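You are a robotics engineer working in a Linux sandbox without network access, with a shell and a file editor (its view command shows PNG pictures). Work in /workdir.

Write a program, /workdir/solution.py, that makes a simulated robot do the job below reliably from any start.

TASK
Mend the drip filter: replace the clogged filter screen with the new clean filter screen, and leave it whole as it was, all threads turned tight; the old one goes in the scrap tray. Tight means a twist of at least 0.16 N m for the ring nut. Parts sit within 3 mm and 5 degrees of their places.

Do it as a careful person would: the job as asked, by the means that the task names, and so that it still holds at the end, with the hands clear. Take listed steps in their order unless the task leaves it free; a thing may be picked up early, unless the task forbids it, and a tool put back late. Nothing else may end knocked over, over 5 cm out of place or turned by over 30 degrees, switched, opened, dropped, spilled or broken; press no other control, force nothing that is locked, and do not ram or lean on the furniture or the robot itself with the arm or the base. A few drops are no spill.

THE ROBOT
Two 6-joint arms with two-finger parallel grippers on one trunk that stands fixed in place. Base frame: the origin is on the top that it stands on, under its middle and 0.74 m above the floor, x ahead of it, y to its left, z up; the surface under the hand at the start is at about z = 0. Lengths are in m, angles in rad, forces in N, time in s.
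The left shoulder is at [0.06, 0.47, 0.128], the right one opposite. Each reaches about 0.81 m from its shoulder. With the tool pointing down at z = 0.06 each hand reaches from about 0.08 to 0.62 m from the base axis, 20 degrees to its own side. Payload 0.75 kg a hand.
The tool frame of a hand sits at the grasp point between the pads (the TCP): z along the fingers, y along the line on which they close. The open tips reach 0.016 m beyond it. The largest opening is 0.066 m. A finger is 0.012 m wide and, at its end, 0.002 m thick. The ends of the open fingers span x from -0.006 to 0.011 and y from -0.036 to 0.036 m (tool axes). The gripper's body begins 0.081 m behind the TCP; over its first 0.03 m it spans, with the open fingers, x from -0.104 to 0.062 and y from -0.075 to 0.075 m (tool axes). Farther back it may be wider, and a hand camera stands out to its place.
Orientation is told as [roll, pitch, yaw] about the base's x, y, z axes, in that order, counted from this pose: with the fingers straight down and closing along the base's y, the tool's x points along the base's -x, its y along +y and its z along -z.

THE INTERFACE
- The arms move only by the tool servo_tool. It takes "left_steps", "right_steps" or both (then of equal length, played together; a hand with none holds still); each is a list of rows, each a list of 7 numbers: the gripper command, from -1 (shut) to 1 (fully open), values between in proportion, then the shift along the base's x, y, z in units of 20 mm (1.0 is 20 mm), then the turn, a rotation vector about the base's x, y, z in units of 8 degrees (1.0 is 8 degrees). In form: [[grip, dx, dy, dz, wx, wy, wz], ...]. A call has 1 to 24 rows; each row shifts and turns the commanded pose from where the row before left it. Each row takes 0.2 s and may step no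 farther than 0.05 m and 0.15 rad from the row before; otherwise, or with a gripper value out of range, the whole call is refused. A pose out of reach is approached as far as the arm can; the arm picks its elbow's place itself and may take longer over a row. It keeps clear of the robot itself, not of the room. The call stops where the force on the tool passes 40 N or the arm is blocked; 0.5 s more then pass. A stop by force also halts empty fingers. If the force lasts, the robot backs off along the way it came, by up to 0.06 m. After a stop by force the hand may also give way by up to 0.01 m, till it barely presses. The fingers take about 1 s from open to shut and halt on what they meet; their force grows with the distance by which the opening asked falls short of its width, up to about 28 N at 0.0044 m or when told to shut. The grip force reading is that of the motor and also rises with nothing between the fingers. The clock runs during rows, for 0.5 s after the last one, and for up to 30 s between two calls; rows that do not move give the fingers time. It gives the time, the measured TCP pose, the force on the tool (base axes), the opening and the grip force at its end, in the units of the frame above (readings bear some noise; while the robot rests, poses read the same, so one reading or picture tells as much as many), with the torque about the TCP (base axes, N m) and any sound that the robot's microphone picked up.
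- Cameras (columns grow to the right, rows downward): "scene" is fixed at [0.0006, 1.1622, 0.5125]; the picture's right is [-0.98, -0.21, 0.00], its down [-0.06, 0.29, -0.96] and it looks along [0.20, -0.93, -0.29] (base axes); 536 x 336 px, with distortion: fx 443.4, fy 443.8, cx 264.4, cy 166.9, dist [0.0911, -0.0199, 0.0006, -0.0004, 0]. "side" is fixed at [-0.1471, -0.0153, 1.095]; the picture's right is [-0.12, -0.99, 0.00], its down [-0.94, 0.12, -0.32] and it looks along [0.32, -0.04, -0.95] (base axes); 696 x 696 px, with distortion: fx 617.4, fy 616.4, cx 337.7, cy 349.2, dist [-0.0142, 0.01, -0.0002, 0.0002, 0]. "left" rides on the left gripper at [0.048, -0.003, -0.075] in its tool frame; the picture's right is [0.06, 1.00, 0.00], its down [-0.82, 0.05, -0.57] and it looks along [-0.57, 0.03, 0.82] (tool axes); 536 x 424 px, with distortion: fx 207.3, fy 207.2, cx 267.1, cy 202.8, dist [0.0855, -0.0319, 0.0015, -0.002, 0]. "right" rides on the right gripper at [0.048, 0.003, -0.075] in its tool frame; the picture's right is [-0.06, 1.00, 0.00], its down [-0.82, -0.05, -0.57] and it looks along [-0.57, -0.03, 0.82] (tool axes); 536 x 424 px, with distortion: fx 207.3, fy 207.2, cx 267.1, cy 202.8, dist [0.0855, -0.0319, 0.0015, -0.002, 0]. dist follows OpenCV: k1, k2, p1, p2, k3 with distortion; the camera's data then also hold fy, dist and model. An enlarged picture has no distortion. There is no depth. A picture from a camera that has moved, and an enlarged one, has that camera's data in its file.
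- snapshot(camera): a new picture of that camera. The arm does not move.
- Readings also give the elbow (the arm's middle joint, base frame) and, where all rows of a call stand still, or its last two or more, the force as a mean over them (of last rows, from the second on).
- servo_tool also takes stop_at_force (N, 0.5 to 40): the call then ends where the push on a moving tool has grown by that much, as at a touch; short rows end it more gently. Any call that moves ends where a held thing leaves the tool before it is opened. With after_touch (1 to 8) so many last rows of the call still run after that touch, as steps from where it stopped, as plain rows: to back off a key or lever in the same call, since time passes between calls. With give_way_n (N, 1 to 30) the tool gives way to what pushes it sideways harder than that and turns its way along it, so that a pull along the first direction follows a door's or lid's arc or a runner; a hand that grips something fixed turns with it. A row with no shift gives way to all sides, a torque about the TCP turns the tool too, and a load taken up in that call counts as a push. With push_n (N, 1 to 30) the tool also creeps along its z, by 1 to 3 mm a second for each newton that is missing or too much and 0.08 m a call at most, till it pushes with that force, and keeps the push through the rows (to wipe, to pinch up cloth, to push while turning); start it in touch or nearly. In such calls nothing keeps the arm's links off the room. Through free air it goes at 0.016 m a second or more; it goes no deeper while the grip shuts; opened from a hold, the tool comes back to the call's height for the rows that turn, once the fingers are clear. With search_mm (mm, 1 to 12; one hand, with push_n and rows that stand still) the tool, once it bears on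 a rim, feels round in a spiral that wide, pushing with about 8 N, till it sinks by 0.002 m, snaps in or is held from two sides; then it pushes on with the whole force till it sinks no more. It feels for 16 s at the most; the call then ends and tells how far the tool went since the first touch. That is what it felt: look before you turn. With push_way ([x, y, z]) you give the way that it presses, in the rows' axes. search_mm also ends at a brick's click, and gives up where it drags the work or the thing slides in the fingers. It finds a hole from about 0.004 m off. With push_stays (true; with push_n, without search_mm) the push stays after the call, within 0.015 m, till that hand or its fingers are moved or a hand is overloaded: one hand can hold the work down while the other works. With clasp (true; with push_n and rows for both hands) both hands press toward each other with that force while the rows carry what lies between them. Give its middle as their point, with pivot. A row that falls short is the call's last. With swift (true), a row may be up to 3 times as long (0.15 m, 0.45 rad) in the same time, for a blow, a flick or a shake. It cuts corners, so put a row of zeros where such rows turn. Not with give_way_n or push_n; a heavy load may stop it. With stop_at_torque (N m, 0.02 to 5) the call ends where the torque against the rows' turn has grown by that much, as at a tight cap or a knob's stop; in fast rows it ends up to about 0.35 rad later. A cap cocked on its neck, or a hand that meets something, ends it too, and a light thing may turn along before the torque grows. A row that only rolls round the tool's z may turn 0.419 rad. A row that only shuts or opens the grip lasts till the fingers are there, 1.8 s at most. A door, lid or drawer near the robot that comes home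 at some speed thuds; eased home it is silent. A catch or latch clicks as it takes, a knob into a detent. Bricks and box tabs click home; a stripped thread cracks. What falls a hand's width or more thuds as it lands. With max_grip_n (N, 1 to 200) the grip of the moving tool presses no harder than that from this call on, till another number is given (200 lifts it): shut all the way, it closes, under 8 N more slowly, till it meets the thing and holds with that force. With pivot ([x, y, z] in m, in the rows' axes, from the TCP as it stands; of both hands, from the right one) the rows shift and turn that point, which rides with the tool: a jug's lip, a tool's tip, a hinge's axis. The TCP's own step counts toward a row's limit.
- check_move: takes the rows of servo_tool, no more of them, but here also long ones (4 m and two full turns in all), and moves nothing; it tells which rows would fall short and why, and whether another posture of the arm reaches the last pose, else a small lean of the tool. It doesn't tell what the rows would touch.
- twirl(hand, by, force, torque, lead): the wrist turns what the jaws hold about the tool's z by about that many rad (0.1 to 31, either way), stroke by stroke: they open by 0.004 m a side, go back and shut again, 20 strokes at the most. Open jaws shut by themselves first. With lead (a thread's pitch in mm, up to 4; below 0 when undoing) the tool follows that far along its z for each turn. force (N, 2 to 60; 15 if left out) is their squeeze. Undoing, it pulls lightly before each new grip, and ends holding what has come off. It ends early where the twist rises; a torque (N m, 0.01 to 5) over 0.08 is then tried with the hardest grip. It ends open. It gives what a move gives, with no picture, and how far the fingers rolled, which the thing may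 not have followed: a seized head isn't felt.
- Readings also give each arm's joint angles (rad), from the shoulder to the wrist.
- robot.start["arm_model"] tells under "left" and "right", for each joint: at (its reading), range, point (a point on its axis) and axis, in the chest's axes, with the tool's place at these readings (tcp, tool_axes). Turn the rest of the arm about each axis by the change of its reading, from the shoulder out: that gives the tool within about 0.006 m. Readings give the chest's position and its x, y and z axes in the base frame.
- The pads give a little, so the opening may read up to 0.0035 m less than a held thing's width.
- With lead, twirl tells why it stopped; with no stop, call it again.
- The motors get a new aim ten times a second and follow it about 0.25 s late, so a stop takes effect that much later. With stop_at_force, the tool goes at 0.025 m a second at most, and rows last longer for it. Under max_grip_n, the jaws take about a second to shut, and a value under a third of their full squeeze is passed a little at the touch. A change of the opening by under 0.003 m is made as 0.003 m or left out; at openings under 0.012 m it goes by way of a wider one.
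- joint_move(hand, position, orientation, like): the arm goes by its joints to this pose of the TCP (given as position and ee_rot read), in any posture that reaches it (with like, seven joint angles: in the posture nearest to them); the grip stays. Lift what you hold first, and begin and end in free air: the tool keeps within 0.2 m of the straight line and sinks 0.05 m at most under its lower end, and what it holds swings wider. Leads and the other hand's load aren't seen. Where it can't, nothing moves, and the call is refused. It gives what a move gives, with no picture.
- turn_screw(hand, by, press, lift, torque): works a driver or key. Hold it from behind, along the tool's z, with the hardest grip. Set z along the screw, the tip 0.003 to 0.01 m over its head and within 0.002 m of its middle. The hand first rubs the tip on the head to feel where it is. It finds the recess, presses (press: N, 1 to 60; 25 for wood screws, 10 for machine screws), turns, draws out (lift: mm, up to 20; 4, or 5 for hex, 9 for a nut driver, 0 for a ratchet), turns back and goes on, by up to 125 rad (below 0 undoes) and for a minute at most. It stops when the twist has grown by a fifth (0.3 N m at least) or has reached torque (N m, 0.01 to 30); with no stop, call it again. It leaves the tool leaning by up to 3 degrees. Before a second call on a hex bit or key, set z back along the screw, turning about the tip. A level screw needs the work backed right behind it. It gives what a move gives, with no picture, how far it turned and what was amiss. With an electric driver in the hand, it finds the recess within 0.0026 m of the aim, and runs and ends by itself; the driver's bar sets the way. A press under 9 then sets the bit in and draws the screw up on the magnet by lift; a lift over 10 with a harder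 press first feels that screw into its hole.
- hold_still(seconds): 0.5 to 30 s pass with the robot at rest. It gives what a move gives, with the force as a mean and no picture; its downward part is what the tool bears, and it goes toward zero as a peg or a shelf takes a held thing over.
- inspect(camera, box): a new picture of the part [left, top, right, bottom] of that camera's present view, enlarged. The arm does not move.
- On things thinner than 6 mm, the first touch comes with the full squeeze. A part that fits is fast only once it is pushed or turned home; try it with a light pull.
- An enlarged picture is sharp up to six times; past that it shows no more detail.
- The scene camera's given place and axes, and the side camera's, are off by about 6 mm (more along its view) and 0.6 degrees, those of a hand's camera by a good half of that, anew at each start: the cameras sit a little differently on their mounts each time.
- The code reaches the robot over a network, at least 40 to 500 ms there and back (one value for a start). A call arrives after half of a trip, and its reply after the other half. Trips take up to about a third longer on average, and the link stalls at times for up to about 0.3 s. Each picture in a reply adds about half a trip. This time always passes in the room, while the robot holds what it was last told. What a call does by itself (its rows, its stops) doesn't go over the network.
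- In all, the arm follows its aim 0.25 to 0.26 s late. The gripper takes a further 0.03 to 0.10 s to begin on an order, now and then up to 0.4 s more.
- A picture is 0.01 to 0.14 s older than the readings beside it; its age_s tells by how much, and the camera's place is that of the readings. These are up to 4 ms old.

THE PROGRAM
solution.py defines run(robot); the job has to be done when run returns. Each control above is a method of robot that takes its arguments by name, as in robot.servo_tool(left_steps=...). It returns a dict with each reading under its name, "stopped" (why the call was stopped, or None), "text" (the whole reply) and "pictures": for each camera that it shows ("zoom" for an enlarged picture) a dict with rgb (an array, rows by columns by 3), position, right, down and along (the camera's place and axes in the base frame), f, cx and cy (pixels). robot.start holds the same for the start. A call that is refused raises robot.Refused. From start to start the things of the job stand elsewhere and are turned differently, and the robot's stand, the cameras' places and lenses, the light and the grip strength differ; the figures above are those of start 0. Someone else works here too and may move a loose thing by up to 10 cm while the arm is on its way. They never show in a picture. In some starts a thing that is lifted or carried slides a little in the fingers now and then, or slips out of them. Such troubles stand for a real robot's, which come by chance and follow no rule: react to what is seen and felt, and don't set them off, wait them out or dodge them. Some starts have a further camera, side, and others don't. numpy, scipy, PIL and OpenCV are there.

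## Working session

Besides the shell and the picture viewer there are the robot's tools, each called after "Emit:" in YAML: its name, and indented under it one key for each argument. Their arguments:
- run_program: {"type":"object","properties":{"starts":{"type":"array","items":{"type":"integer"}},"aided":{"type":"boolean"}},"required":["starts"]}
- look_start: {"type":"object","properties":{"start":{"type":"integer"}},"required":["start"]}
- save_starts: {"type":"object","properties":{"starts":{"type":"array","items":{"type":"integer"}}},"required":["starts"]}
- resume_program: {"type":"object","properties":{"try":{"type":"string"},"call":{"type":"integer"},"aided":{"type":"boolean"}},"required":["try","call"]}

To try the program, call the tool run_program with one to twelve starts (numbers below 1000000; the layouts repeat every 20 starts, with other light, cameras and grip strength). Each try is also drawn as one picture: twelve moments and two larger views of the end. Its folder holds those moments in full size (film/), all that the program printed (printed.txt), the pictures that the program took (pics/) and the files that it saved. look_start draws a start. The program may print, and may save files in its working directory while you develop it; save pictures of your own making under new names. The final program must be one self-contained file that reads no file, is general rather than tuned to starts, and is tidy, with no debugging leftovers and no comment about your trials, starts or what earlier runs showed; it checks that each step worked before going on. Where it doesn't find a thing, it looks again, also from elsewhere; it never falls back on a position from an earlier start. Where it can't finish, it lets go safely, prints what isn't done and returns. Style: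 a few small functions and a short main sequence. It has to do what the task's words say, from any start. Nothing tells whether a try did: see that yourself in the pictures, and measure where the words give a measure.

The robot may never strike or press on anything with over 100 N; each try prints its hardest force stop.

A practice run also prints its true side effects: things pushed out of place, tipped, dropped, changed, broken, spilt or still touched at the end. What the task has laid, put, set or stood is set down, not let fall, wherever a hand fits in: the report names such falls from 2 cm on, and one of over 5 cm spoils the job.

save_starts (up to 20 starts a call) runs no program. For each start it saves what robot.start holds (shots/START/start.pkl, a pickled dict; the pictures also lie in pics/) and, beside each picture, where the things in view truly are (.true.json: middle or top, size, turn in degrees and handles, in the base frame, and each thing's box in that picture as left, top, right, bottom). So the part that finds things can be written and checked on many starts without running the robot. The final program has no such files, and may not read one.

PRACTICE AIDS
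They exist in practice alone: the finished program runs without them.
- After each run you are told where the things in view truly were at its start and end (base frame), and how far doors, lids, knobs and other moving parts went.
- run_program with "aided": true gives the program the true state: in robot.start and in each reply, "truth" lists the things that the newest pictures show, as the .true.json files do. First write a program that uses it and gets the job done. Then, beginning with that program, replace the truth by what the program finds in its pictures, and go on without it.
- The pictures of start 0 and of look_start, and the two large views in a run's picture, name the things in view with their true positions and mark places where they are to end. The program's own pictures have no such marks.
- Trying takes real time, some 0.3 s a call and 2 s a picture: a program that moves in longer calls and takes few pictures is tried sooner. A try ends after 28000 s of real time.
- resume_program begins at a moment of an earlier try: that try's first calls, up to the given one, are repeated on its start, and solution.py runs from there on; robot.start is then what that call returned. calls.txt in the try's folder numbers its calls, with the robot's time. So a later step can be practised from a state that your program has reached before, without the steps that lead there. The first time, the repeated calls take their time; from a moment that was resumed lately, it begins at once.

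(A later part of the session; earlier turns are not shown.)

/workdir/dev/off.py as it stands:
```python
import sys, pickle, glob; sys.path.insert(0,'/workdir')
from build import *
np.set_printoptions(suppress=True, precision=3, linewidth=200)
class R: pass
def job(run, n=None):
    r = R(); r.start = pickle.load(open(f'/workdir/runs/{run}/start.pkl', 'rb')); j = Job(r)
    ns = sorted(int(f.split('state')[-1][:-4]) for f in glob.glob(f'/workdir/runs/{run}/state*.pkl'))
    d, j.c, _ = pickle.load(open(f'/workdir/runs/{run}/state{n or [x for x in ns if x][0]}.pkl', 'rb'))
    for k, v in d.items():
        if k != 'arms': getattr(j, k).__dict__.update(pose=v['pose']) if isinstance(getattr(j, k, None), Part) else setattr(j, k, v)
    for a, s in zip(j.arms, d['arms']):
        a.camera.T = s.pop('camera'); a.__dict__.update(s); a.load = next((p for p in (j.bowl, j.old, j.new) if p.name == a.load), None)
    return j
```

```bash
cd /workdir && cat src/f_steps.py && cat src/b0_const.py
```

```text
class Job(Bench):
    """The steps of the repair."""

    def fitted(self, part):
        return part.pose is not None and apart(part.pose, self.board) < 0.015 and part.pose[2, 3] > 0.05

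    def track(self, arm, part):
        """Measures anew, from close by, the pose of a part that isn't held; gives how far that is from where it was."""
        before, fitted, view = levelled(part.pose), self.fitted(part), self.look(arm)
        for reach in (0.005, 0.016):
            spread = [0.08, 0.02, 0, 0.005, reach, reach] if lies(before) else [0.02, 0.02, 0, reach, reach, 0.006]
            T, quality = fit(view, getattr(view, part.shade), part.solids[-1:] if fitted else part.solids, before, spread)
            part.lost = quality < (0.25 if fitted else 0.38)
            if not part.lost:
                part.pose = T
                return apart(T, before)
        raise Trouble(f"the {part.name} isn't where it was")

    def locate(self, part):
        """Finds a part that isn't held; one that was lost may have fallen back on the filter."""
        if part.lost:
            part.pose = self.on_filter(part.seat)
            with suppress(Trouble):
                self.track(self.watch(self.board[:3, 3]), part)
            part.pose = None if part.lost else part.pose
        if not self.fitted(part):
            self.search(part)
        part.lost = False

    def check_load(self, arm):
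        """Makes sure that the part is still in the fingers and measures how it sits there; gives its pose if it shows well."""
        part = arm.load
        if not arm.holds():
            raise Trouble(f"the {part.name} isn't in the fingers")
        view, between = self.look(arm), apply(arm.hold, [PAD, 0, 0]) * UP
        spread = np.array([0.01, 0.06, 0, 0.001 * (part is not self.bowl), 0.001, 0.005])
        close, wide = (fit(view, getattr(view, part.shade), part.solids, arm.true() @ inv(arm.hold), scale * spread, between)
                       for scale in (1, [1, 3, 0, 3, 1, 3]))
        T, quality = wide if wide[1] > close[1] + 0.1 else close
        if quality < 0.27:
            return None
        arm.hold = inv(T) @ arm.true()
        return T

    def plan(self, part, goal):
        """The arm, pose and hold that serve best both to take the part and to put it by one of the ways that `goal` lists."""
        if lies(part.pose):
            poses = [at_level(part.pose, part.radius) @ end for end in (pose(), pose(part.top * UP, rot([np.pi, 0, 0])))]
            holds = [ASLANT, CROSSWISE]
        else:
            poses, holds = turns(levelled(part.pose)), [holding(part.grip, tilt) for tilt in TILTS]
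        options = []
        for arm, hold in itertools.product(self.arms, holds):
            taking, way = self.best(arm, [[P @ hold, raised(P, part.lift) @ hold] for P in poses], part)
            putting = self.best(arm, goal(arm, raised(hold, part.sag)), part)[0] if taking < 50 else 100
            options.append((taking + putting + 10 * (hold[2, 2] > -0.2), arm, way[0] @ inv(hold), hold))
        cost, *best = min(options, key=lambda option: option[0])
        return best if cost < 30 else None

    def close_in(self, part, arm, planned, hold):
        """Brings the open fingers round the part, looking at it again after each move."""
        part.pose = planned
        self.travel(arm, raised(planned @ hold, part.hover))
        for step in range(7):
            if self.track(arm, part) > (0.015 if step else 0.035):
                raise Trouble(f"the {part.name} has moved")
            miss = apply(inv(part.pose @ hold), arm.true()[:3, 3])
            if norm(miss[:2]) < (0.0015 if step < 5 else 0.004) and abs(miss[2]) < (0.004 if step < 5 else 0.007):
                return
            if step:
                arm.move(part.pose @ hold, 0.012, shake=0.8)
            else:
                arm.move(raised(levelled(part.pose) @ hold, part.hover - 0.01), shake=0.6)
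        raise Trouble(f"the fingers won't settle round the {part.name}")

    def take(self, part, arm, planned, hold):
        """Grips the part and lifts it clear; gives the arm."""
        self.close_in(part, arm, planned, hold)
        arm.set_grip(-1)
        start, part.pose, arm.load, arm.hold = part.pose, None, part, raised(hold, part.sag)
        arm.move(raised(start @ hold, 0.03), 0.005, shake=0.4, touching=True)
        T = self.check_load(arm)
        if T is not None and T[2, 3] < start[2, 3] + 0.006 and arm.aim[2, 3] - arm.reading()[2, 3] > 0.013:
            arm.move(start @ hold, 0.005)
            part.pose = start
            self.let_go(arm)
            raise Trouble(f"the {part.name} is stuck")
        arm.move(raised(start @ hold, part.lift), 0.01, shake=0.4)
        self.check_load(arm)
        return arm

    def pick(self, part, goal):
        """Gives an arm that holds the part fit for `goal`. A part that lies, or is awkward to reach, is first set down anew."""
        for arm in self.arms:
            if arm.load is part and arm.hold[2, 2] < -0.7:
                return arm
            if arm.load:
                self.set_down(arm)
        for _ in range(3):
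            self.locate(part)
            plan = None if lies(part.pose) else self.plan(part, goal)
            if plan:
                return self.take(part, *plan)
            plan = self.plan(part, self.to_table)
            if not plan:
                break
            self.set_down(self.take(part, *plan))
        raise Trouble(f"the {part.name} is out of reach")

    def let_go(self, arm, grip=1.0):
        """Opens the fingers and lifts them clear."""
        part, arm.load = arm.load, None
        arm.set_grip(grip)
        arm.move(raised(arm.true(), part.hover), 0.01)
        if grip < 1:
            arm.set_grip(1.0)

    def to_table(self, arm, hold):
        """Ways to stand a part on a bare place; a screen held crosswise is laid down so that it can be taken aslant."""
        spots = [P for spot in self.free_spots(arm, hold[2, 2] > -0.7) for P in turns(spot)]
        if hold[2, 2] > -0.2:
            return [[P @ LYING @ ASLANT, P @ LYING @ hold] for P in spots]
        return [[raised(P, 0.07) @ hold, P @ hold] for P in spots]

    def set_down(self, arm):
        """Sets the held part on a bare place, lowering it till the table takes it."""
        part = arm.load
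        place = self.best(arm, self.to_table(arm, arm.hold), part)[1][1] @ inv(arm.hold)
        self.travel(arm, raised(place, 0.04) @ arm.hold)
        self.check_load(arm)
        arm.move(raised(place, 0.02 - part.sag) @ arm.hold, shake=0.6)
        for depth in (0.004, 0.01, 0.016, 0.022, 0.028):
            arm.move(raised(place, -part.sag - depth) @ arm.hold, 0.005, shake=0.4, touching=True)
            if not arm.holds() or arm.reading()[2, 3] - arm.aim[2, 3] > 0.005:
                arm.move(arm.true())
                return self.leave(arm, place)
        raise Trouble(f"the {part.name} doesn't meet the table")

    def leave(self, arm, place):
        """Lets go of the part and makes sure that it stays there."""
        part = arm.load
        part.pose = place
        self.let_go(arm)
        self.track(arm, part)

    def seat(self, part, level, high, low):
        """Lines the part up over the filter at two heights and lowers it to `level`; where it sticks, tries round about."""
        def ways(arm, hold):
            return [[raised(P, high) @ hold, raised(P, low) @ hold] for P in turns(self.on_filter(level))]

        arm = self.pick(part, ways)
        place = at_level(self.best(arm, ways(arm, arm.hold), part)[1][0] @ inv(arm.hold), level)
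        self.come_over_board(arm, raised(place, high) @ arm.hold)
        self.line_up(arm, raised(place, high), 0.002)
        for aim in [pose(aside) @ place for aside in (0 * UP, *circle(0.0018, count=4))]:
            self.line_up(arm, raised(aim, low), 0.0009)
            arm.move(raised(aim, -0.003) @ arm.hold, 0.004, shake=0.5, touching=True)
            self.look(arm)
            if (arm.true() @ inv(arm.hold))[2, 3] < level + 0.004:
                return self.leave(arm, at_level(place, part.seat))
            arm.move(raised(aim, low) @ arm.hold, 0.008, shake=0.6)
        raise Trouble(f"the {part.name} won't go in")

    def come_over_board(self, arm, T):
        """Goes to T, or a step back if need be, so that the board corrects the arm's readings there."""
        for back in (0, 0.025, 0.05):
            self.travel(arm, pose(back * unit(T[:3, 0] * [1, 1, 0])) @ T)
            if self.look(arm, at_board=True).fixed:
                return
        raise Trouble("the filter's board isn't in view")

    def line_up(self, arm, goal, slack):
        """Moves the held part till its lower end is within `slack` of the goal."""
        for _ in range(10):
            T = self.check_load(arm)
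            if T is not None and apart(T, goal) < slack and abs(T - goal)[2, 3] < 0.005 and norm(T[:2, 2]) < 0.03:
                return
            arm.move(goal @ arm.hold, 0.01, shake=1)
            slack *= 1.1
        raise Trouble(f"the {arm.load.name} won't settle over the filter")

    def nut_height(self, arm):
        view = self.look(arm)
        T, quality = fit(view, view.blue, NUT, self.on_filter(0.083), [0.02, 0.02, 0, 0.0015, 0.0015, 0.007])
        if quality < 0.18:
            raise Trouble("the ring nut isn't on the filter")
        self.bowl.pose = self.on_filter(T[2, 3])
        return T[2, 3]

    @contextmanager
    def round_bowl(self):
        """Brings a hand's open fingers round the bowl, and away afterwards.

        Gives the arm and, for both ends of half a turn, the hand's pose and the error of its readings there."""
        def ways(arm):
            return [[pose(self.board[:3, 3] + 0.14 * UP, pointing(yaw + turn)) @ pose([-0.001, 0, 0]) for turn in (0, 3.1)]
                    for yaw in YAWS if -2.3 < yaw + 1.2 * arm.sign < -0.8]

        (_, way), arm = min(((self.best(arm, ways(arm), self.bowl), arm) for arm in self.arms), key=lambda pair: pair[0][0])
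        above = self.best(arm, [[P @ holding(0.215, tilt)] for P in turns(self.board) for tilt in TILTS])[1][0]
        self.travel(arm, above)
        self.take_bearings(arm, above)
        ends = {}
        for T in way[::-arm.sign]:
            self.take_bearings(arm, T @ pose([-0.008, 0, 0]))  # a step aside, so that the fingers hide no screws
            ends[T is way[1]] = T, arm.error
        try:
            yield arm, (ends[False], ends[True])
        finally:
            arm.set_grip(1.0)
            arm.move(at_level(arm.true(), 0.14), 0.012)
            arm.move(self.end_pose(arm, ends[arm.sign > 0], 0.14))
            arm.move(above, 0.012)

    def end_pose(self, arm, end, z):
        arm.error = end[1]
        return at_level(end[0], z)

    def grip_nut(self, arm, end):
        """Takes hold of the nut at this end of the stroke, as deep as the bowl allows; gives the nut's height and the hand's."""
        arm.set_grip(1.0)
        z = self.nut_height(arm)
        T = self.end_pose(arm, end, np.clip(z + 0.021, 0.099, NUT_LOOSE + 0.021))
        arm.move(T, 0.01)
        arm.settle(T)
        arm.set_grip(-1)
        if not 0.054 < arm.read("width") < 0.061:
            raise Trouble("the fingers missed the ring nut")
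        return z, arm.true()[2, 3]

    def nut_lifts(self, arm):
        """Pulls at the gripped nut, and lets it down again."""
        start = arm.true(arm.aim)
        arm.move(raised(start, 0.01), 0.005, shake=0.4, touching=True)
        lifted = self.nut_height(arm) > NUT_LOOSE + 0.003
        arm.move(raised(start, -0.004), 0.005)
        return lifted

    def undo_nut(self):
        with self.round_bowl() as (arm, (first, last)):
            for _ in range(14):
                z, level = self.grip_nut(arm, first)
                nearly = z > NUT_LOOSE - 0.0035
                arm.move(self.end_pose(arm, last, level + PITCH / 2), stop_at_torque=0.35 if nearly else 0.9)
                if nearly and self.nut_lifts(arm):
                    return
        raise Trouble("the ring nut won't come undone")

    def take_off_bowl(self):
        if self.bowl.lost:
            self.locate(self.bowl)
        if self.fitted(self.bowl):
            self.undo_nut()
        self.set_down(self.pick(self.bowl, self.to_table))

    def to_tray(self, arm, hold):
        """Ways to lay a screen across the tray: its low end meets the floor aslant, and it swivels flat in the fingers."""
        ways, grip = [], hold[2, 3]
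        for yaw in YAWS[abs(abs(np.sin(YAWS)) - 0.8) < 0.1]:
            P = at_level(self.tray.pose, TRAY_FLOOR + 0.008) @ pose(rotation=rot(yaw * UP))
            low = P @ pose([-0.045, 0, 0], rot([0, 0.65, 0]))
            flat = pose(apply(P, [grip - 0.045, 0, 0.016]) - apply(low, grip * UP)) @ low
            ways.append([raised(low, 0.05) @ hold, low @ hold, flat @ hold])
        return ways

    def scrapped(self):
        """Looks whether a screen lies in the tray."""
        view = self.search(self.tray)
        return (view.sample(view.red, apply(self.tray.pose, grid(0.016 * UP, 0.052, 0.001))) > 0.25).sum() > 100

    def scrap_old_screen(self):
        if self.old.lost and self.scrapped():
            return
        arm = self.pick(self.old, self.to_tray)
        self.search(self.tray, [arm])
        self.check_load(arm)
        over, low, flat = self.best(arm, self.to_tray(arm, arm.hold), self.old)[1]
        self.travel(arm, over)
        view = self.look(arm)
        if view.sample(view.table, apply(self.tray.pose, grid(TRAY_FLOOR * UP, 0.04, 0.004))).mean() > 0.02:
            raise Trouble("the scrap tray has moved")
        arm.move(raised(low, 0.015), 0.01, shake=0.5)
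        arm.move(low, 0.005)
        arm.set_grip(-1, 5)
        arm.move(flat, 0.004)
        self.let_go(arm, 0.3)
        self.old.lost = True
        if not self.scrapped():
            raise Trouble("the clogged screen isn't in the tray")

    def fit_new_screen(self):
        self.seat(self.new, SOCKET, 0.04, 0.024)
        miss = apply(self.new.pose, self.new.top * UP) - apply(self.board, (SOCKET + self.new.top) * UP)
        if norm(miss[:2]) > 0.005 or miss[2] > 0.002:
            raise Trouble("the clean screen doesn't sit straight in its socket")

    def put_back_bowl(self):
        self.seat(self.bowl, BOWL_SEAT - 0.012, 0.116, 0.03)
        if abs(self.bowl.pose[2, 3] - NUT_LOOSE) > 0.004:
            raise Trouble("the ring nut doesn't lie on its thread")

    def snug(self, arm):
        """Turns on in small steps till the twist is well above what is asked; False if it doesn't get there."""
        for _ in range(18):
            arm.move(arm.true(arm.aim) @ pose(rotation=rot(0.03 * UP)))
            if arm.twist() > TWIST:
                return True
        return False

    def tighten_nut(self):
        with self.round_bowl() as (arm, (last, first)):
            for _ in range(12):
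                _, level = self.grip_nut(arm, first)
                if not arm.move(self.end_pose(arm, last, level - 0.003), stop_at_torque=0.25) and self.snug(arm):
                    arm.set_grip(1.0)
                    if self.nut_height(arm) < NUT_TIGHT + 0.002:
                        return
                    break
        if self.bowl.pose[2, 3] > NUT_TIGHT + 0.004:
            self.undo_nut()
        raise Trouble("the ring nut isn't down and tight")

    def recover(self):
        """After trouble: a hand that has lost its part opens, and both rise straight up."""
        for arm in self.arms:
            if arm.load and not arm.holds():
                arm.load.lost = True
                self.let_go(arm)
            if arm.true()[2, 3] < 0.22:
                arm.move(at_level(arm.true(), 0.25), 0.01, shake=0.4)

    def attempt(self, step):
        """Tries a step a few times; False if it never comes off."""
        for _ in range(4):
            try:
                step()
                return True
            except Trouble as trouble:
                print(f"Trouble: {trouble}.")
            with suppress(Trouble):
                self.recover()
        return False

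    def withdraw(self):
        """Sets down whatever is still held and takes the hands away."""
        for arm in self.arms:
            self.attempt(lambda: arm.load and self.set_down(arm))
            self.attempt(lambda: self.travel(arm, arm.home))


def run(robot):
    job = Job(robot)
    steps = [job.survey, job.take_off_bowl, job.scrap_old_screen, job.fit_new_screen, job.put_back_bowl, job.tighten_nut]
    while steps and job.attempt(steps[0]):
        steps.pop(0)
    job.withdraw()
    print("Not done: " + ", ".join(step.__name__.replace("_", " ") for step in steps) if steps else "The filter is mended.")


def band(radius, bottom, top):
    return np.r_[circle(radius, bottom), circle(radius, top)]


# The things' shapes in their own frames: the board's screw heads, a screen's two red rings, the blue nut, the tray.
SCREWS = np.array([(i * x, j * y, z) for x, y, z in ((0.037, 0.105, 0.0185), (0.026, 0.06, 0.0255))
                   for i in (-1, 1) for j in (-1, 1)])
SCREEN = [np.r_[band(0.012, 0.001, 0.009), circle(0.011)], np.r_[band(0.012, 0.076, 0.084), circle(0.011, 0.085)]]
NUT = [band(0.0287, 0, 0.02)]
TRAY = [np.array(list(itertools.product((-0.055, 0.055), (-0.065, 0.065), (0, 0.028))))]
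LYING = pose([-0.0425, 0, 0.012], rot([0, np.pi / 2, 0]))  # a screen on its side, with its middle over the origin

# Heights over the table: the socket's floor and rim, the nut's underside, the bowl's seat and the tray's floor.
SOCKET, COLLAR, NUT_TIGHT, NUT_LOOSE, BOWL_SEAT, TRAY_FLOOR = 0.078, 0.092, 0.074, 0.083, 0.086, 0.004
PITCH = 0.003
TWIST = 0.55  # N m as read; the joints' friction takes a good part of it

# The gripper in the tool's frame: the fingers as its camera sees them, and points that must keep clear of things.
FINGERS = [np.array([(x, side * y, z) for x, y, z in ((-0.0061, 0.033, -0.02), (-0.0002, 0.033, 0.0144), (0.0092, 0.033, 0.0144),
            (0.0092, 0.0354, 0.0144), (0.0144, 0.0405, -0.006), (0.005, 0.04, -0.02))]) for side in (-1, 1)]
BODY = np.array(list(itertools.product(np.linspace(-0.108, 0.066, 8), np.linspace(-0.075, 0.075, 7), (-0.078, -0.115, -0.15))))
FINGER_SIDES = np.array([(0.004, side * (0.04 + 0.4 * (0.016 - z)), z)
                         for side in (-1, 0, 1) for z in (0.016, -0.01, -0.035, -0.06)])
PAD = 0.004  # the pads' middle along the tool's x
GAZE = np.array([-0.22, 0, 0.975])  # a line of sight that the fingers leave free
SHAKE = np.array([0.012, 0.027, -0.024, 0.018, -0.0054, 0.012])  # the swing of each joint that overcomes its friction

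TABLE_HUE = np.float32([-0.095, -0.19])  # log of the table's red and blue over its green, in white light
CELL, TALLEST = 0.005, 0.27  # the grid of the table's map, and how high an unknown thing may be
STRIPS = (0.27, 0.2), (0.22, -0.1), (0.16, -0.38)  # the hands' x and tilt for views that cover the table
YAWS = np.radians(np.arange(-180, 180, 15))
TILTS = np.arange(-0.1, 0.55, 0.1)  # of the hand against a part that stands
```

```bash
cd /workdir && ls; ls dev; cat dev/t13.py; cat dev/t16.py; ls -d tries/* runs/* 2>/dev/null | tail -30
```

```text
__pycache__
build.py
dev
exp.py
final_v1.py
final_v2.py
mk.sh
mont.py
pics
runs
shots
solution.py
src
src_025
src_029
src_v2
start0
v
arm0.py
base0.py
build_prev.py
cfg.json
ed.py
hooks.py
kin0.py
ls.py
off.py
ov.py
pic.py
sum.py
t1.py
t10.py
t11.py
t12.py
t13.py
t14.py
t15.py
t16.py
t17.py
t18.py
t19.py
t2.py
t20.py
t21.py
t3.py
t4.py
t5.py
t6.py
t7.py
t8.py
t9.py
vis0.py
import sys; sys.path.insert(0,'/workdir/dev')
from off import *
import time
RUNS={}
for d in sorted(glob.glob('/workdir/runs/02[456]_*')): RUNS[int(d.split('start')[1])%20]=d.split('/')[-1]
def vis(j,arm,T):
    u,v=arm.camera.pixels(apply(j.board,SCREWS),T@arm.camera.T).T
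    return int(np.sum((abs(u-268)<255)&(v>8)))
def yaw(T): return round(np.degrees(np.arctan2(-T[0,1],T[1,1])))
def desc(j,arm,way,part): return f"y{yaw(way[0])} s{max(arm.strain(T) for T in way):.2f} r{min(j.clearance(arm,T,part) for T in way)*1000:.0f}"
def plan(j,part,goal,seat=False):
    p=j.plan(part,goal)
    if not p: return None,None,'FAIL'
    arm,P,hold=p; c,w=j.best(arm,goal(arm,raised(hold,part.sag)),part)
    return arm,w[-1]@inv(raised(hold,part.sag)),f"{arm.side[0]} t{np.degrees(hold[0,2]):.0f} {desc(j,arm,[P@hold,raised(P,part.lift)@hold],part)} > {desc(j,arm,w,part)}"+(f" v{[vis(j,arm,T) for T in w]}" if seat else '')
if __name__=='__main__':
  for k,r in sorted(RUNS.items()):
    j=job(r); t=time.time(); out=[]
    j.bowl.pose=j.on_filter(.083); a,P,s=plan(j,j.bowl,j.to_table); out.append(s+f" @{P[:2,3].round(2)}" if a else s)
    if a: j.bowl.pose=P
    out.append(plan(j,j.old,j.to_tray)[2]); j.old.pose=None
    print(k,j.c[:2],' | '.join(out))
import sys; sys.path.insert(0,'/workdir/dev')
from off import *
from t13 import desc, RUNS, plan
n=0
for k,r in sorted(RUNS.items()):
    j=job(r); j.bowl.pose=j.on_filter(.083); a,P,s=plan(j,j.bowl,j.to_table); j.bowl.pose=P; j.old.pose=j.new.pose=None
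    out=[]
    for a in j.arms:
        c,w=j.best(a,j.to_table(a,ASLANT),j.new); c2,w2=j.best(a,j.to_table(a,CROSSWISE),j.new)
        j.new.pose=w[1]@inv(ASLANT); p=j.plan(j.new,j.to_table) if c<30 else None; j.new.pose=None
        out.append(f"{a.side[0]} stand {c:.0f} {w[1][:2,3].round(2)} repick {bool(p)} lay {c2:.0f}"); n+=c<30 and c2<30 and bool(p)
    print(k,' | '.join(out))
print(n,'of 40')
runs/033_start363
runs/033_start368
runs/033_start374
runs/033_start379
runs/034_start374
runs/034_start384
runs/034_start386
runs/034_start391
runs/034_start393
runs/034_start397
runs/035_start1000
runs/035_start10909
runs/035_start2101
runs/035_start3202
runs/035_start4303
runs/035_start5404
runs/035_start6505
runs/035_start7606
runs/035_start8707
runs/035_start9808
runs/036_start101919
runs/036_start12010
runs/036_start23111
runs/036_start34212
runs/036_start45313
runs/036_start56414
runs/036_start67515
runs/036_start78616
runs/036_start89717
runs/036_start90818
```

```bash
cd /workdir && cat dev/off.py dev/hooks.py mk.sh build.py; ls runs/036_start34212; cat runs/036_start34212/printed.txt; ls shots/12 shots/12/pics 2>/dev/null
```

```text
import sys, pickle, glob; sys.path.insert(0,'/workdir')
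from build import *
np.set_printoptions(suppress=True, precision=3, linewidth=200)
class R: pass
def job(run, n=None):
    r = R(); r.start = pickle.load(open(f'/workdir/runs/{run}/start.pkl', 'rb')); j = Job(r)
    ns = sorted(int(f.split('state')[-1][:-4]) for f in glob.glob(f'/workdir/runs/{run}/state*.pkl'))
    d, j.c, _ = pickle.load(open(f'/workdir/runs/{run}/state{n or [x for x in ns if x][0]}.pkl', 'rb'))
    for k, v in d.items():
        if k != 'arms': getattr(j, k).__dict__.update(pose=v['pose']) if isinstance(getattr(j, k, None), Part) else setattr(j, k, v)
    for a, s in zip(j.arms, d['arms']):
        a.camera.T = s.pop('camera'); a.__dict__.update(s); a.load = next((p for p in (j.bowl, j.old, j.new) if p.name == a.load), None)
    return j

# ---------------- dev hooks
import pickle, time, traceback, os, sys, json
np.set_printoptions(suppress=True, precision=1, linewidth=200)
LOG = open('log.txt', 'w'); ST = dict(n=0, t=0, truth={}, depth=0, pics=[], job=None)
import re
def log(*a): print(f"{ST['n']}", re.sub(r'\[ ', '[', re.sub(r' +', ' ', re.sub(r'(\d)\.(?=[ \]])', r'\1', ' '.join(map(str, a))))).replace(' ]', ']'), file=LOG, flush=True)
class Spy:
    def __init__(s, r): s.r = r; s.start = r.start; s.Refused = r.Refused
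    def __getattr__(s, k):
        f = getattr(s.r, k)
        def g(**kw):
            o = f(**kw); ST['n'] += 1; ST['t'] = o.get('t', ST['t'])
            for t in o.get('truth', []):
                if 'centre' in t:
                    old = ST['truth'].get(t['name']); ST['truth'][t['name']] = t
                    j = ST['job']; held = [a.load.name for a in j.arms if a.load] if hasattr(j, 'arms') else []
                    if old and not held and norm(np.subtract(old['centre'], t['centre'])) > .012: log('MOVED', t['name'], old['centre'], t['centre'], t['tilt'])
            if o.get('stopped'): log('STOP', o['stopped'][:150])
            for kk in o:
                if any(w in kk for w in ('sound', 'hear', 'micro')): log('SOUND', kk, o[kk])
            if o.get('pictures'): ST['pic'] = list(o['pictures'].values())[0]
            return o
        return g
NAMES = {'bowl': ('ring nut', 0.01), 'clogged screen': ('clogged filter screen', 0.0425), 'clean screen': ('clean filter screen', 0.0425), 'scrap tray': ('scrap tray', 0.014)}
def true_xyz(job, P):
    "believed point -> true base frame, by the board"
    c = ST.get('c')
    if c is None or job.board is None: return P
    B = job.board if job.board[0, 0] > 0 else job.board @ pose(rotation=rot(np.pi * UP))
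    return apply(inv(B), P) + c
def vs(job, part, T):
    n, h = NAMES[part.name]; t = ST['truth'].get(n)
    if T is None: return 'none'
    s = f"at {true_xyz(job, apply(T, h * UP)) * 1000} lean {np.degrees(T[:2, 2])}"
    return s + (f" ERR {(true_xyz(job, apply(T, h * UP)) - t['centre']) * 1000} tilt {t['tilt']} yaw {t['yaw']:.0f}" if t else '')
def hand(a):
    T = a.true(); j = ST['job']; p = true_xyz(j, T[:3, 3]) * 1000
    lag = (a.reading() - a.aim)[2, 3] * 1000
    return f"{a.side[0]} {p.round()} ln {np.degrees(T[:2, 2]).round()} y{np.degrees(np.arctan2(-T[0, 1], T[1, 1])):.0f}" + (f" lagz {lag:.0f}" if lag else '') + (f" Fz {a.read('force')[2]:.0f} w {a.read('width') * 1000:.1f}" if a.grip < 1 else '')
def wrap(cls, name, after=None, before=None):
    f = getattr(cls, name)
    def g(s, *a, **k):
        if before: log(name, before(s, *a, **k))
        ST['depth'] += 1
        try: r = f(s, *a, **k)
        except Trouble as e:
            if not getattr(e, 'told', 0): log('TROUBLE', name, e); e.told = 1
            raise
        finally: ST['depth'] -= 1
        if after: log(name, after(s, r, *a, **k))
        return r
    g.__name__ = name; setattr(cls, name, g)
_fit = fit
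def fit(view, shade, solids, T, spread, pivot=(0, 0, 0)):
    r = _fit(view, shade, solids, T, spread, pivot); ST['q0'] = ST.get('q', 0); ST['q'] = r[1]
    if ST.get('keep'): ST['pics'].append(dict(n=ST['n'], who=ST['keep'], pic=ST['pic'], T=view.T, solids=solids, T0=T, spread=spread, pivot=pivot, out=r, truth=dict(ST['truth']), board=ST['job'].board, c=ST.get('c'), tool=view.arm.true()))
    return r
def keeping(cls, name):
    f = getattr(cls, name)
    def g(s, *a, **k):
        ST['keep'] = name
        try: return f(s, *a, **k)
        finally: ST['keep'] = None
    setattr(cls, name, g)
for n_ in ('track', 'check_load', 'nut_height'): keeping(Job, n_)
_fix = fix_on_board
def fix_on_board(view, board):
    b = view.T; r = _fix(view, board); M = inv(view.arm.camera.T)
    ST['fix'] = f"fix {((view.T @ M) - (b @ M))[:3, 3] * 1000} {np.degrees(norm(rotvec(view.T[:3, :3] @ b[:3, :3].T))):.1f}d" if r else 'nofix'
    return r
wrap(Arm, 'move', lambda a, r, T, *x, **k: f"{hand(a)} miss {(a.true() - T)[:3, 3] * 1000} {'sh' if k.get('shake') else ''}")
wrap(Arm, 'set_grip', lambda a, r, *x: f"{x} {hand(a)}")
wrap(Arm, 'twist', lambda a, r: f"{r:.2f} nut {ST['truth'].get('ring nut', {}).get('yaw')}")
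wrap(Bench, 'look', lambda j, r, a, *x, **k: ST['fix'])
wrap(Bench, 'anchor', lambda j, r, f: f"board {j.board[:3, 3] * 1000} {np.degrees(rotvec(j.board[:3, :3]))} " + ' '.join(f"{a.error[:3, 3] * 1000} {np.degrees(rotvec(a.error[:3, :3]))}" for a in j.arms))
wrap(Bench, 'sightings', lambda j, r, p, *x: f"{p.name} " + ' '.join(f"{q:.2f}@{(T[:2, 3] * 1000).round()}" for q, T in r[:6]))
wrap(Bench, 'spot', lambda j, r, p, *v, **k: f"{p.name} {r} {vs(j, p, p.pose)}")
wrap(Bench, 'travel', None, lambda j, a, T: f"{a.side} to {T[:3, 3] * 1000} strain {a.strain(T):.2f} room {j.clearance(a, T) * 1000:.0f}")
wrap(Job, 'track', lambda j, r, a, p: f"{p.name} q {ST['q']:.2f} {vs(j, p, p.pose)}")
wrap(Job, 'check_load', lambda j, r, a, *x, **k: f"q {ST['q0']:.2f}/{ST['q']:.2f} {vs(j, a.load, r)} grip@ {apply(a.hold, [PAD, 0, 0]) * 1000} tilt {np.degrees(a.hold[:2, 2])}")
wrap(Job, 'nut_height', lambda j, r, a: f"{r * 1000:.1f} q {ST['q']:.2f} {vs(j, j.bowl, j.bowl.pose)}")
wrap(Job, 'grip_nut', lambda j, r, a, *x, **k: f"{np.array(r) * 1000} " + str([(t['centre'], t['yaw'], t['tilt']) for n, t in ST['truth'].items() if n in ('ring nut', 'filter bowl')]))
wrap(Job, 'nut_lifts', lambda j, r, a: r)
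wrap(Job, 'undo_nut', lambda j, r: str([(t['centre'], t['yaw'], t['tilt']) for n, t in ST['truth'].items() if n in ('ring nut', 'filter bowl')]))
wrap(Job, 'plan', lambda j, r, p, *x: r and f"{p.name} {r[0].side} tilt {np.degrees(r[2][0, 2]):.0f} yaw {np.degrees(rotvec(r[1][:3, :3])[2]):.0f}")
wrap(Job, 'scrapped', lambda j, r: r)
_ti = Trouble.__init__
def ti(s, m): _ti(s, m); s.told = 1; log('TROUBLE', m)
Trouble.__init__ = ti
STEPS = ['survey', 'take_off_bowl', 'scrap_old_screen', 'fit_new_screen', 'put_back_bowl', 'tighten_nut']
def save(j):
    d = {k: (v.__dict__ if isinstance(v, Part) else v) for k, v in j.__dict__.items() if k not in ('arms',)}
    d['arms'] = [{k: (v.T if k == 'camera' else v.name if isinstance(v, Part) else v) for k, v in a.__dict__.items() if k not in ('robot', 'reply')} for a in j.arms]
    pickle.dump((d, ST['c'], ST['n']), open(f"state{ST['n']}.pkl", 'wb'))
def load(j, f):
    d, ST['c'], ST['n'] = pickle.load(open(f, 'rb'))
    for k, v in d.items():
        if k != 'arms': getattr(j, k).__dict__.update(pose=v['pose']) if isinstance(getattr(j, k, None), Part) else setattr(j, k, v)
    for a, s in zip(j.arms, d['arms']):
        a.camera.T = s.pop('camera'); a.__dict__.update(s); a.load = next((p for p in (j.bowl, j.old, j.new) if p.name == a.load), None)
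_run, _init = run, Bench.__init__
CFG = json.load(open('/workdir/dev/cfg.json'))
def init(j, robot):
    ST['job'] = j
    if CFG.get('resume'):
        now = robot.start; robot.start = pickle.load(open(os.path.dirname(CFG['resume']) + '/start.pkl', 'rb')); _init(j, robot); load(j, CFG['resume'])
        for a in j.arms: a.reply = robot.servo_tool(left_steps=[[j.arms[0].grip, 0, 0, 0, 0, 0, 0]]) if 'left_position' not in now else now
    else: _init(j, robot)
    pickle.dump({k: v for k, v in robot.start.items()}, open('start.pkl', 'wb'))
Bench.__init__ = init
def step(name):
    f = getattr(Job, name)
    def g(j):
        if STEPS.index(name) < STEPS.index(CFG.get('from', 'survey')) or STEPS.index(name) > STEPS.index(CFG.get('to', 'tighten_nut')): return
        log('=====', name); save(j); return f(j)
    g.__name__ = name; setattr(Job, name, g)
for n_ in STEPS: step(n_)
FAULT = dict(CFG.get('faults', {}))
_take, _locate, _search = Job.take, Job.locate, Bench.search
def take(j, part, *plan):
    a = _take(j, part, *plan); f = FAULT.get('drop ' + part.name)
    if f and f['n'] == 1:
        FAULT.pop('drop ' + part.name)
        if f.get('table'): j.travel(a, raised(j.best(a, j.to_table(a, a.hold), part)[1][1], f['table']))
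        if f.get('lean'): a.move(a.true() @ pose(rotation=rot([f['lean'], f['lean'], 0])))
        log('FAULT drop', part.name); a.set_grip(1.0); a.move(a.true() @ pose([0, 0, -.04])); a.set_grip(-1)
    elif f: f['n'] -= 1
    return a
def search(j, part, *x):
    r = _search(j, part, *x); f = FAULT.pop('shift ' + part.name, None) if ST['n'] > 40 else None
    if f: part.pose = pose(f) @ part.pose; log('FAULT shift', part.name)
    return r
Job.take, Bench.search = take, search
def run(robot):
    ST['c'] = None
    for t in robot.start.get('truth', []):
        if t['name'] == 'ring nut': ST['c'] = np.array(t['centre']) * [1, 1, 0]
    t0 = time.time()
    try: _run(Spy(robot))
    except Exception: log(traceback.format_exc()); print(traceback.format_exc()[-600:])
    save(ST['job']); pickle.dump(ST['pics'], open('fits.pkl', 'wb')); log('robot', ST['t'], 'real', time.time() - t0, 'cpu', time.process_time())
#!/bin/sh
# mk.sh [final | json-cfg]
cd /workdir; cat src/a_geo.py src/b_vis.py src/b0_const.py src/c_fit.py src/d_arm.py src/e_job.py src/f_steps.py > build.py
if [ "$1" = final ]; then cp build.py solution.py; else echo "${1:-{\}}" > dev/cfg.json; cat build.py dev/hooks.py > solution.py; fi
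python3 -m py_compile solution.py; wc -l build.py; cat dev/cfg.json
"""Mends the drip filter: ring nut and bowl off, clogged screen into the tray, clean screen in, bowl on, nut tight.

All things are found with the hand cameras. The arms' readings are some millimetres and degrees off, so each view
that shows the screws of the filter's board corrects them, and a held part is measured in the fingers before it is put.
Poses are 4 x 4 matrices in the base frame; lengths are in m, angles in rad.
"""
import itertools
from contextlib import contextmanager, suppress
from dataclasses import dataclass

import cv2
import numpy as np
from numpy.linalg import inv, norm
from scipy import ndimage
from scipy.optimize import least_squares
from scipy.spatial.transform import Rotation

UP = np.array([0.0, 0.0, 1.0])
DOWN = np.diag([-1.0, 1.0, -1.0])


def rot(vector):
    return Rotation.from_rotvec(vector).as_matrix()


def rotvec(matrix):
    return Rotation.from_matrix(matrix).as_rotvec()


def unit(v):
    return v / np.maximum(norm(v, axis=-1, keepdims=True), 1e-9)


def pose(position=(0, 0, 0), rotation=np.eye(3)):
    T = np.eye(4)
    T[:3, :3], T[:3, 3] = rotation, position
    return T


def apply(T, points):
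    return np.asarray(points) @ T[:3, :3].T + T[:3, 3]


def raised(T, height):
    return pose(height * UP) @ T


def pointing(yaw=0.0, tilt=0.0):
    return rot([0, 0, yaw]) @ rot([0, -tilt, 0]) @ DOWN


def swing(a, b):
    """The shortest rotation vector that turns the unit vector a into b."""
    axis = np.cross(a, b)
    return unit(axis) * np.arctan2(norm(axis), a @ b)


def camera_pose(picture):
    axes = np.c_[picture["right"], picture["down"], picture["along"]]
    return pose(picture["position"], Rotation.from_matrix(axes).as_matrix())


class View:
    """A picture, the pose T of its camera, and maps of how red, blue, dark or bare each pixel is."""

    def __init__(self, picture, T, arm=None, reading=None):
        self.T, self.arm, self.reading, self.fixed = T, arm, reading, False
        self.focal = np.array([picture["f"], picture.get("fy", picture["f"])])
        self.centre = np.array([picture["cx"], picture["cy"]])
        self.lens = np.array(picture.get("dist", np.zeros(5)), float)
        rgb = np.asarray(picture["rgb"], np.float32)
        self.light = rgb.mean(-1)
        self.dark = np.log(280 / (self.light + 25))
        smooth = np.log(cv2.GaussianBlur(rgb, (0, 0), 1) + 5)
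        hue = smooth[..., ::2] - smooth[..., 1:2]
        greenish = (hue.max(-1) < -0.05) & (self.light > 60)
        green = np.median(hue[greenish], axis=0) if greenish.any() else TABLE_HUE
        hue -= green
        (r, b), g = cv2.split(rgb[..., ::2] * np.exp(np.clip(TABLE_HUE - green, -0.15, 0.15))), rgb[..., 1]
        self.red = np.clip((r - g) / (3 * self.light + 40) / 0.35, 0, 1)
        self.blue = np.clip((b - r) / (3 * self.light + 40) / 0.3, 0, 1)
        self.table = (np.clip(2 - norm(hue, axis=-1) / 0.07, 0, 1) * (self.light > 50)).astype(np.float32)
        self.metal = (np.clip(hue[..., 1] / 0.15, 0, 1) * (hue[..., 0] < hue[..., 1] + 0.03) * (self.light > 60))

    def pixels(self, points, T=None):
        T = self.T if T is None else T
        q = (np.asarray(points) - T[:3, 3]) @ T[:3, :3]
        x, y = np.moveaxis(q[..., :2] / np.maximum(q[..., 2:], 1e-3), -1, 0)
        k1, k2, p1, p2, k3 = self.lens
        r = np.minimum(x * x + y * y, 3.2)
        gain = 1 + r * (k1 + r * (k2 + r * k3))
        bent = [x * gain + 2 * p1 * x * y + p2 * (r + 2 * x * x), y * gain + 2 * p2 * x * y + p1 * (r + 2 * y * y)]
        return np.stack(bent, -1) * self.focal + self.centre

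    def sample(self, image, points):
        uv = np.moveaxis(self.pixels(points)[..., ::-1], -1, 0)
        return ndimage.map_coordinates(image, uv, np.float32, order=1)


def grid(centre, half, step):
    ticks = np.arange(-half, half + step / 2, step)
    return np.stack(np.meshgrid(ticks, ticks, [0], indexing="ij"), -1)[:, :, 0] + centre


def circle(radius, z=0.0, count=32):
    angles = np.arange(count) * 2 * np.pi / count
    return np.c_[radius * np.cos(angles), radius * np.sin(angles), np.full(count, z)]


def peaks(image, width, least, most):
    """Row and column of the strongest local maxima."""
    found = np.argwhere((image == ndimage.maximum_filter(image, width)) & (image > least))
    return found[np.argsort(-image[tuple(found.T)])[:most]]


def band(radius, bottom, top):
    return np.r_[circle(radius, bottom), circle(radius, top)]


# The things' shapes in their own frames: the board's screw heads, a screen's two red rings, the blue nut, the tray.
SCREWS = np.array([(i * x, j * y, z) for x, y, z in ((0.037, 0.105, 0.0185), (0.026, 0.06, 0.0255))
                   for i in (-1, 1) for j in (-1, 1)])
SCREEN = [np.r_[band(0.012, 0.001, 0.009), circle(0.011)], np.r_[band(0.012, 0.076, 0.084), circle(0.011, 0.085)]]
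NUT = [band(0.0287, 0, 0.02)]
TRAY = [np.array(list(itertools.product((-0.055, 0.055), (-0.065, 0.065), (0, 0.028))))]
< truncated lines 286-916 >
... inv(T) @ arm.true()
        return T

    def plan(self, part, goal):
        """The arm, pose and hold that serve best both to take the part and to put it by one of the ways that `goal` lists."""
        if lies(part.pose):
            poses = [at_level(part.pose, part.radius) @ end for end in (pose(), pose(part.top * UP, rot([np.pi, 0, 0])))]
            holds = [ASLANT, CROSSWISE]
        else:
            poses, holds = turns(levelled(part.pose)), [holding(part.grip, tilt) for tilt in TILTS]
        options = []
        for arm, hold in itertools.product(self.arms, holds):
            taking, way = self.best(arm, [[P @ hold, raised(P, part.lift) @ hold] for P in poses], part)
            putting = self.best(arm, goal(arm, raised(hold, part.sag)), part)[0] if taking < 50 else 100
            options.append((taking + putting + 10 * (hold[2, 2] > -0.2), arm, way[0] @ inv(hold), hold))
        cost, *best = min(options, key=lambda option: option[0])
        return best if cost < 30 else None

    def close_in(self, part, arm, planned, hold):
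        """Brings the open fingers round the part, looking at it again after each move."""
        part.pose = planned
        self.travel(arm, raised(planned @ hold, part.hover))
        for step in range(7):
            if self.track(arm, part) > (0.015 if step else 0.035):
                raise Trouble(f"the {part.name} has moved")
            miss = apply(inv(part.pose @ hold), arm.true()[:3, 3])
            if norm(miss[:2]) < (0.0015 if step < 5 else 0.004) and abs(miss[2]) < (0.004 if step < 5 else 0.007):
                return
            if step:
                arm.move(part.pose @ hold, 0.012, shake=0.8)
            else:
                arm.move(raised(levelled(part.pose) @ hold, part.hover - 0.01), shake=0.6)
        raise Trouble(f"the fingers won't settle round the {part.name}")

    def take(self, part, arm, planned, hold):
        """Grips the part and lifts it clear; gives the arm."""
        self.close_in(part, arm, planned, hold)
        arm.set_grip(-1)
        start, part.pose, arm.load, arm.hold = part.pose, None, part, raised(hold, part.sag)
        arm.move(raised(start @ hold, 0.03), 0.005, shake=0.4, touching=True)
        T = self.check_load(arm)
        if T is not None and T[2, 3] < start[2, 3] + 0.006 and arm.aim[2, 3] - arm.reading()[2, 3] > 0.013:
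            arm.move(start @ hold, 0.005)
            part.pose = start
            self.let_go(arm)
            raise Trouble(f"the {part.name} is stuck")
        arm.move(raised(start @ hold, part.lift), 0.01, shake=0.4)
        self.check_load(arm)
        return arm

    def pick(self, part, goal):
        """Gives an arm that holds the part fit for `goal`. A part that lies, or is awkward to reach, is first set down anew."""
        for arm in self.arms:
            if arm.load is part and arm.hold[2, 2] < -0.7:
                return arm
            if arm.load:
                self.set_down(arm)
        for _ in range(3):
            self.locate(part)
            plan = None if lies(part.pose) else self.plan(part, goal)
            if plan:
                return self.take(part, *plan)
            plan = self.plan(part, self.to_table)
            if not plan:
                break
            self.set_down(self.take(part, *plan))
        raise Trouble(f"the {part.name} is out of reach")

    def let_go(self, arm, grip=1.0):
        """Opens the fingers and lifts them clear."""
        part, arm.load = arm.load, None
        arm.set_grip(grip)
        arm.move(raised(arm.true(), part.hover), 0.01)
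        if grip < 1:
            arm.set_grip(1.0)

    def to_table(self, arm, hold):
        """Ways to stand a part on a bare place; a screen held crosswise is laid down so that it can be taken aslant."""
        spots = [P for spot in self.free_spots(arm, hold[2, 2] > -0.7) for P in turns(spot)]
        if hold[2, 2] > -0.2:
            return [[P @ LYING @ ASLANT, P @ LYING @ hold] for P in spots]
        return [[raised(P, 0.07) @ hold, P @ hold] for P in spots]

    def set_down(self, arm):
        """Sets the held part on a bare place, lowering it till the table takes it."""
        part = arm.load
        place = self.best(arm, self.to_table(arm, arm.hold), part)[1][1] @ inv(arm.hold)
        self.travel(arm, raised(place, 0.04) @ arm.hold)
        self.check_load(arm)
        arm.move(raised(place, 0.02 - part.sag) @ arm.hold, shake=0.6)
        for depth in (0.004, 0.01, 0.016, 0.022, 0.028):
            arm.move(raised(place, -part.sag - depth) @ arm.hold, 0.005, shake=0.4, touching=True)
            if not arm.holds() or arm.reading()[2, 3] - arm.aim[2, 3] > 0.005:
                arm.move(arm.true())
                return self.leave(arm, place)
        raise Trouble(f"the {part.name} doesn't meet the table")

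    def leave(self, arm, place):
        """Lets go of the part and makes sure that it stays there."""
        part = arm.load
        part.pose = place
        self.let_go(arm)
        self.track(arm, part)

    def seat(self, part, level, high, low):
        """Lines the part up over the filter at two heights and lowers it to `level`; where it sticks, tries round about."""
        def ways(arm, hold):
            return [[raised(P, high) @ hold, raised(P, low) @ hold] for P in turns(self.on_filter(level))]

        arm = self.pick(part, ways)
        place = at_level(self.best(arm, ways(arm, arm.hold), part)[1][0] @ inv(arm.hold), level)
        self.come_over_board(arm, raised(place, high) @ arm.hold)
        self.line_up(arm, raised(place, high), 0.002)
        for aim in [pose(aside) @ place for aside in (0 * UP, *circle(0.0018, count=4))]:
            self.line_up(arm, raised(aim, low), 0.0009)
            arm.move(raised(aim, -0.003) @ arm.hold, 0.004, shake=0.5, touching=True)
            self.look(arm)
            if (arm.true() @ inv(arm.hold))[2, 3] < level + 0.004:
                return self.leave(arm, at_level(place, part.seat))
            arm.move(raised(aim, low) @ arm.hold, 0.008, shake=0.6)
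        raise Trouble(f"the {part.name} won't go in")

    def come_over_board(self, arm, T):
        """Goes to T, or a step back if need be, so that the board corrects the arm's readings there."""
        for back in (0, 0.025, 0.05):
            self.travel(arm, pose(back * unit(T[:3, 0] * [1, 1, 0])) @ T)
            if self.look(arm, at_board=True).fixed:
                return
        raise Trouble("the filter's board isn't in view")

    def line_up(self, arm, goal, slack):
        """Moves the held part till its lower end is within `slack` of the goal."""
        for _ in range(10):
            T = self.check_load(arm)
            if T is not None and apart(T, goal) < slack and abs(T - goal)[2, 3] < 0.005 and norm(T[:2, 2]) < 0.03:
                return
            arm.move(goal @ arm.hold, 0.01, shake=1)
            slack *= 1.1
        raise Trouble(f"the {arm.load.name} won't settle over the filter")

    def nut_height(self, arm):
        view = self.look(arm)
        T, quality = fit(view, view.blue, NUT, self.on_filter(0.083), [0.02, 0.02, 0, 0.0015, 0.0015, 0.007])
        if quality < 0.18:
            raise Trouble("the ring nut isn't on the filter")
        self.bowl.pose = self.on_filter(T[2, 3])
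        return T[2, 3]

    @contextmanager
    def round_bowl(self):
        """Brings a hand's open fingers round the bowl, and away afterwards.

        Gives the arm and, for both ends of half a turn, the hand's pose and the error of its readings there."""
        def ways(arm):
            return [[pose(self.board[:3, 3] + 0.14 * UP, pointing(yaw + turn)) @ pose([-0.001, 0, 0]) for turn in (0, 3.1)]
                    for yaw in YAWS if -2.3 < yaw + 1.2 * arm.sign < -0.8]

        (_, way), arm = min(((self.best(arm, ways(arm), self.bowl), arm) for arm in self.arms), key=lambda pair: pair[0][0])
        above = self.best(arm, [[P @ holding(0.215, tilt)] for P in turns(self.board) for tilt in TILTS])[1][0]
        self.travel(arm, above)
        self.take_bearings(arm, above)
        ends = {}
        for T in way[::-arm.sign]:
            self.take_bearings(arm, T @ pose([-0.008, 0, 0]))  # a step aside, so that the fingers hide no screws
            ends[T is way[1]] = T, arm.error
        try:
            yield arm, (ends[False], ends[True])
        finally:
            arm.set_grip(1.0)
            arm.move(at_level(arm.true(), 0.14), 0.012)
            arm.move(self.end_pose(arm, ends[arm.sign > 0], 0.14))
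            arm.move(above, 0.012)

    def end_pose(self, arm, end, z):
        arm.error = end[1]
        return at_level(end[0], z)

    def grip_nut(self, arm, end):
        """Takes hold of the nut at this end of the stroke, as deep as the bowl allows; gives the nut's height and the hand's."""
        arm.set_grip(1.0)
        z = self.nut_height(arm)
        T = self.end_pose(arm, end, np.clip(z + 0.021, 0.099, NUT_LOOSE + 0.021))
        arm.move(T, 0.01)
        arm.settle(T)
        arm.set_grip(-1)
        if not 0.054 < arm.read("width") < 0.061:
            raise Trouble("the fingers missed the ring nut")
        return z, arm.true()[2, 3]

    def nut_lifts(self, arm):
        """Pulls at the gripped nut, and lets it down again."""
        start = arm.true(arm.aim)
        arm.move(raised(start, 0.01), 0.005, shake=0.4, touching=True)
        lifted = self.nut_height(arm) > NUT_LOOSE + 0.003
        arm.move(raised(start, -0.004), 0.005)
        return lifted

    def undo_nut(self):
        with self.round_bowl() as (arm, (first, last)):
            for _ in range(14):
                z, level = self.grip_nut(arm, first)
                nearly = z > NUT_LOOSE - 0.0035
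                arm.move(self.end_pose(arm, last, level + PITCH / 2), stop_at_torque=0.35 if nearly else 0.9)
                if nearly and self.nut_lifts(arm):
                    return
        raise Trouble("the ring nut won't come undone")

    def take_off_bowl(self):
        if self.bowl.lost:
            self.locate(self.bowl)
        if self.fitted(self.bowl):
            self.undo_nut()
        self.set_down(self.pick(self.bowl, self.to_table))

    def to_tray(self, arm, hold):
        """Ways to lay a screen across the tray: its low end meets the floor aslant, and it swivels flat in the fingers."""
        ways, grip = [], hold[2, 3]
        for yaw in YAWS[abs(abs(np.sin(YAWS)) - 0.8) < 0.1]:
            P = at_level(self.tray.pose, TRAY_FLOOR + 0.008) @ pose(rotation=rot(yaw * UP))
            low = P @ pose([-0.045, 0, 0], rot([0, 0.65, 0]))
            flat = pose(apply(P, [grip - 0.045, 0, 0.016]) - apply(low, grip * UP)) @ low
            ways.append([raised(low, 0.05) @ hold, low @ hold, flat @ hold])
        return ways

    def scrapped(self):
        """Looks whether a screen lies in the tray."""
        view = self.search(self.tray)
        return (view.sample(view.red, apply(self.tray.pose, grid(0.016 * UP, 0.052, 0.001))) > 0.25).sum() > 100

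    def scrap_old_screen(self):
        if self.old.lost and self.scrapped():
            return
        arm = self.pick(self.old, self.to_tray)
        self.search(self.tray, [arm])
        self.check_load(arm)
        over, low, flat = self.best(arm, self.to_tray(arm, arm.hold), self.old)[1]
        self.travel(arm, over)
        view = self.look(arm)
        if view.sample(view.table, apply(self.tray.pose, grid(TRAY_FLOOR * UP, 0.04, 0.004))).mean() > 0.02:
            raise Trouble("the scrap tray has moved")
        arm.move(raised(low, 0.015), 0.01, shake=0.5)
        arm.move(low, 0.005)
        arm.set_grip(-1, 5)
        arm.move(flat, 0.004)
        self.let_go(arm, 0.3)
        self.old.lost = True
        if not self.scrapped():
            raise Trouble("the clogged screen isn't in the tray")

    def fit_new_screen(self):
        self.seat(self.new, SOCKET, 0.04, 0.024)
        miss = apply(self.new.pose, self.new.top * UP) - apply(self.board, (SOCKET + self.new.top) * UP)
        if norm(miss[:2]) > 0.005 or miss[2] > 0.002:
            raise Trouble("the clean screen doesn't sit straight in its socket")

    def put_back_bowl(self):
        self.seat(self.bowl, BOWL_SEAT - 0.012, 0.116, 0.03)
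        if abs(self.bowl.pose[2, 3] - NUT_LOOSE) > 0.004:
            raise Trouble("the ring nut doesn't lie on its thread")

    def snug(self, arm):
        """Turns on in small steps till the twist is well above what is asked; False if it doesn't get there."""
        for _ in range(18):
            arm.move(arm.true(arm.aim) @ pose(rotation=rot(0.03 * UP)))
            if arm.twist() > TWIST:
                return True
        return False

    def tighten_nut(self):
        with self.round_bowl() as (arm, (last, first)):
            for _ in range(12):
                _, level = self.grip_nut(arm, first)
                if not arm.move(self.end_pose(arm, last, level - 0.003), stop_at_torque=0.25) and self.snug(arm):
                    arm.set_grip(1.0)
                    if self.nut_height(arm) < NUT_TIGHT + 0.002:
                        return
                    break
        if self.bowl.pose[2, 3] > NUT_TIGHT + 0.004:
            self.undo_nut()
        raise Trouble("the ring nut isn't down and tight")

    def recover(self):
        """After trouble: a hand that has lost its part opens, and both rise straight up."""
        for arm in self.arms:
            if arm.load and not arm.holds():
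                arm.load.lost = True
                self.let_go(arm)
            if arm.true()[2, 3] < 0.22:
                arm.move(at_level(arm.true(), 0.25), 0.01, shake=0.4)

    def attempt(self, step):
        """Tries a step a few times; False if it never comes off."""
        for _ in range(4):
            try:
                step()
                return True
            except Trouble as trouble:
                print(f"Trouble: {trouble}.")
            with suppress(Trouble):
                self.recover()
        return False

    def withdraw(self):
        """Sets down whatever is still held and takes the hands away."""
        for arm in self.arms:
            self.attempt(lambda: arm.load and self.set_down(arm))
            self.attempt(lambda: self.travel(arm, arm.home))


def run(robot):
    job = Job(robot)
    steps = [job.survey, job.take_off_bowl, job.scrap_old_screen, job.fit_new_screen, job.put_back_bowl, job.tighten_nut]
    while steps and job.attempt(steps[0]):
        steps.pop(0)
    job.withdraw()
    print("Not done: " + ", ".join(step.__name__.replace("_", " ") for step in steps) if steps else "The filter is mended.")
calls.txt
film
film.png
pics
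printed.txt
solution.py
Trouble: the bowl isn't in the fingers.
The filter is mended.
shots/12:
pics
start.pkl

shots/12/pics:
000_left.json
000_left.png
000_left.true.json
000_right.json
000_right.png
000_right.true.json
000_scene.json
000_scene.png
000_scene.true.json
000_side.json
000_side.png
000_side.true.json
```

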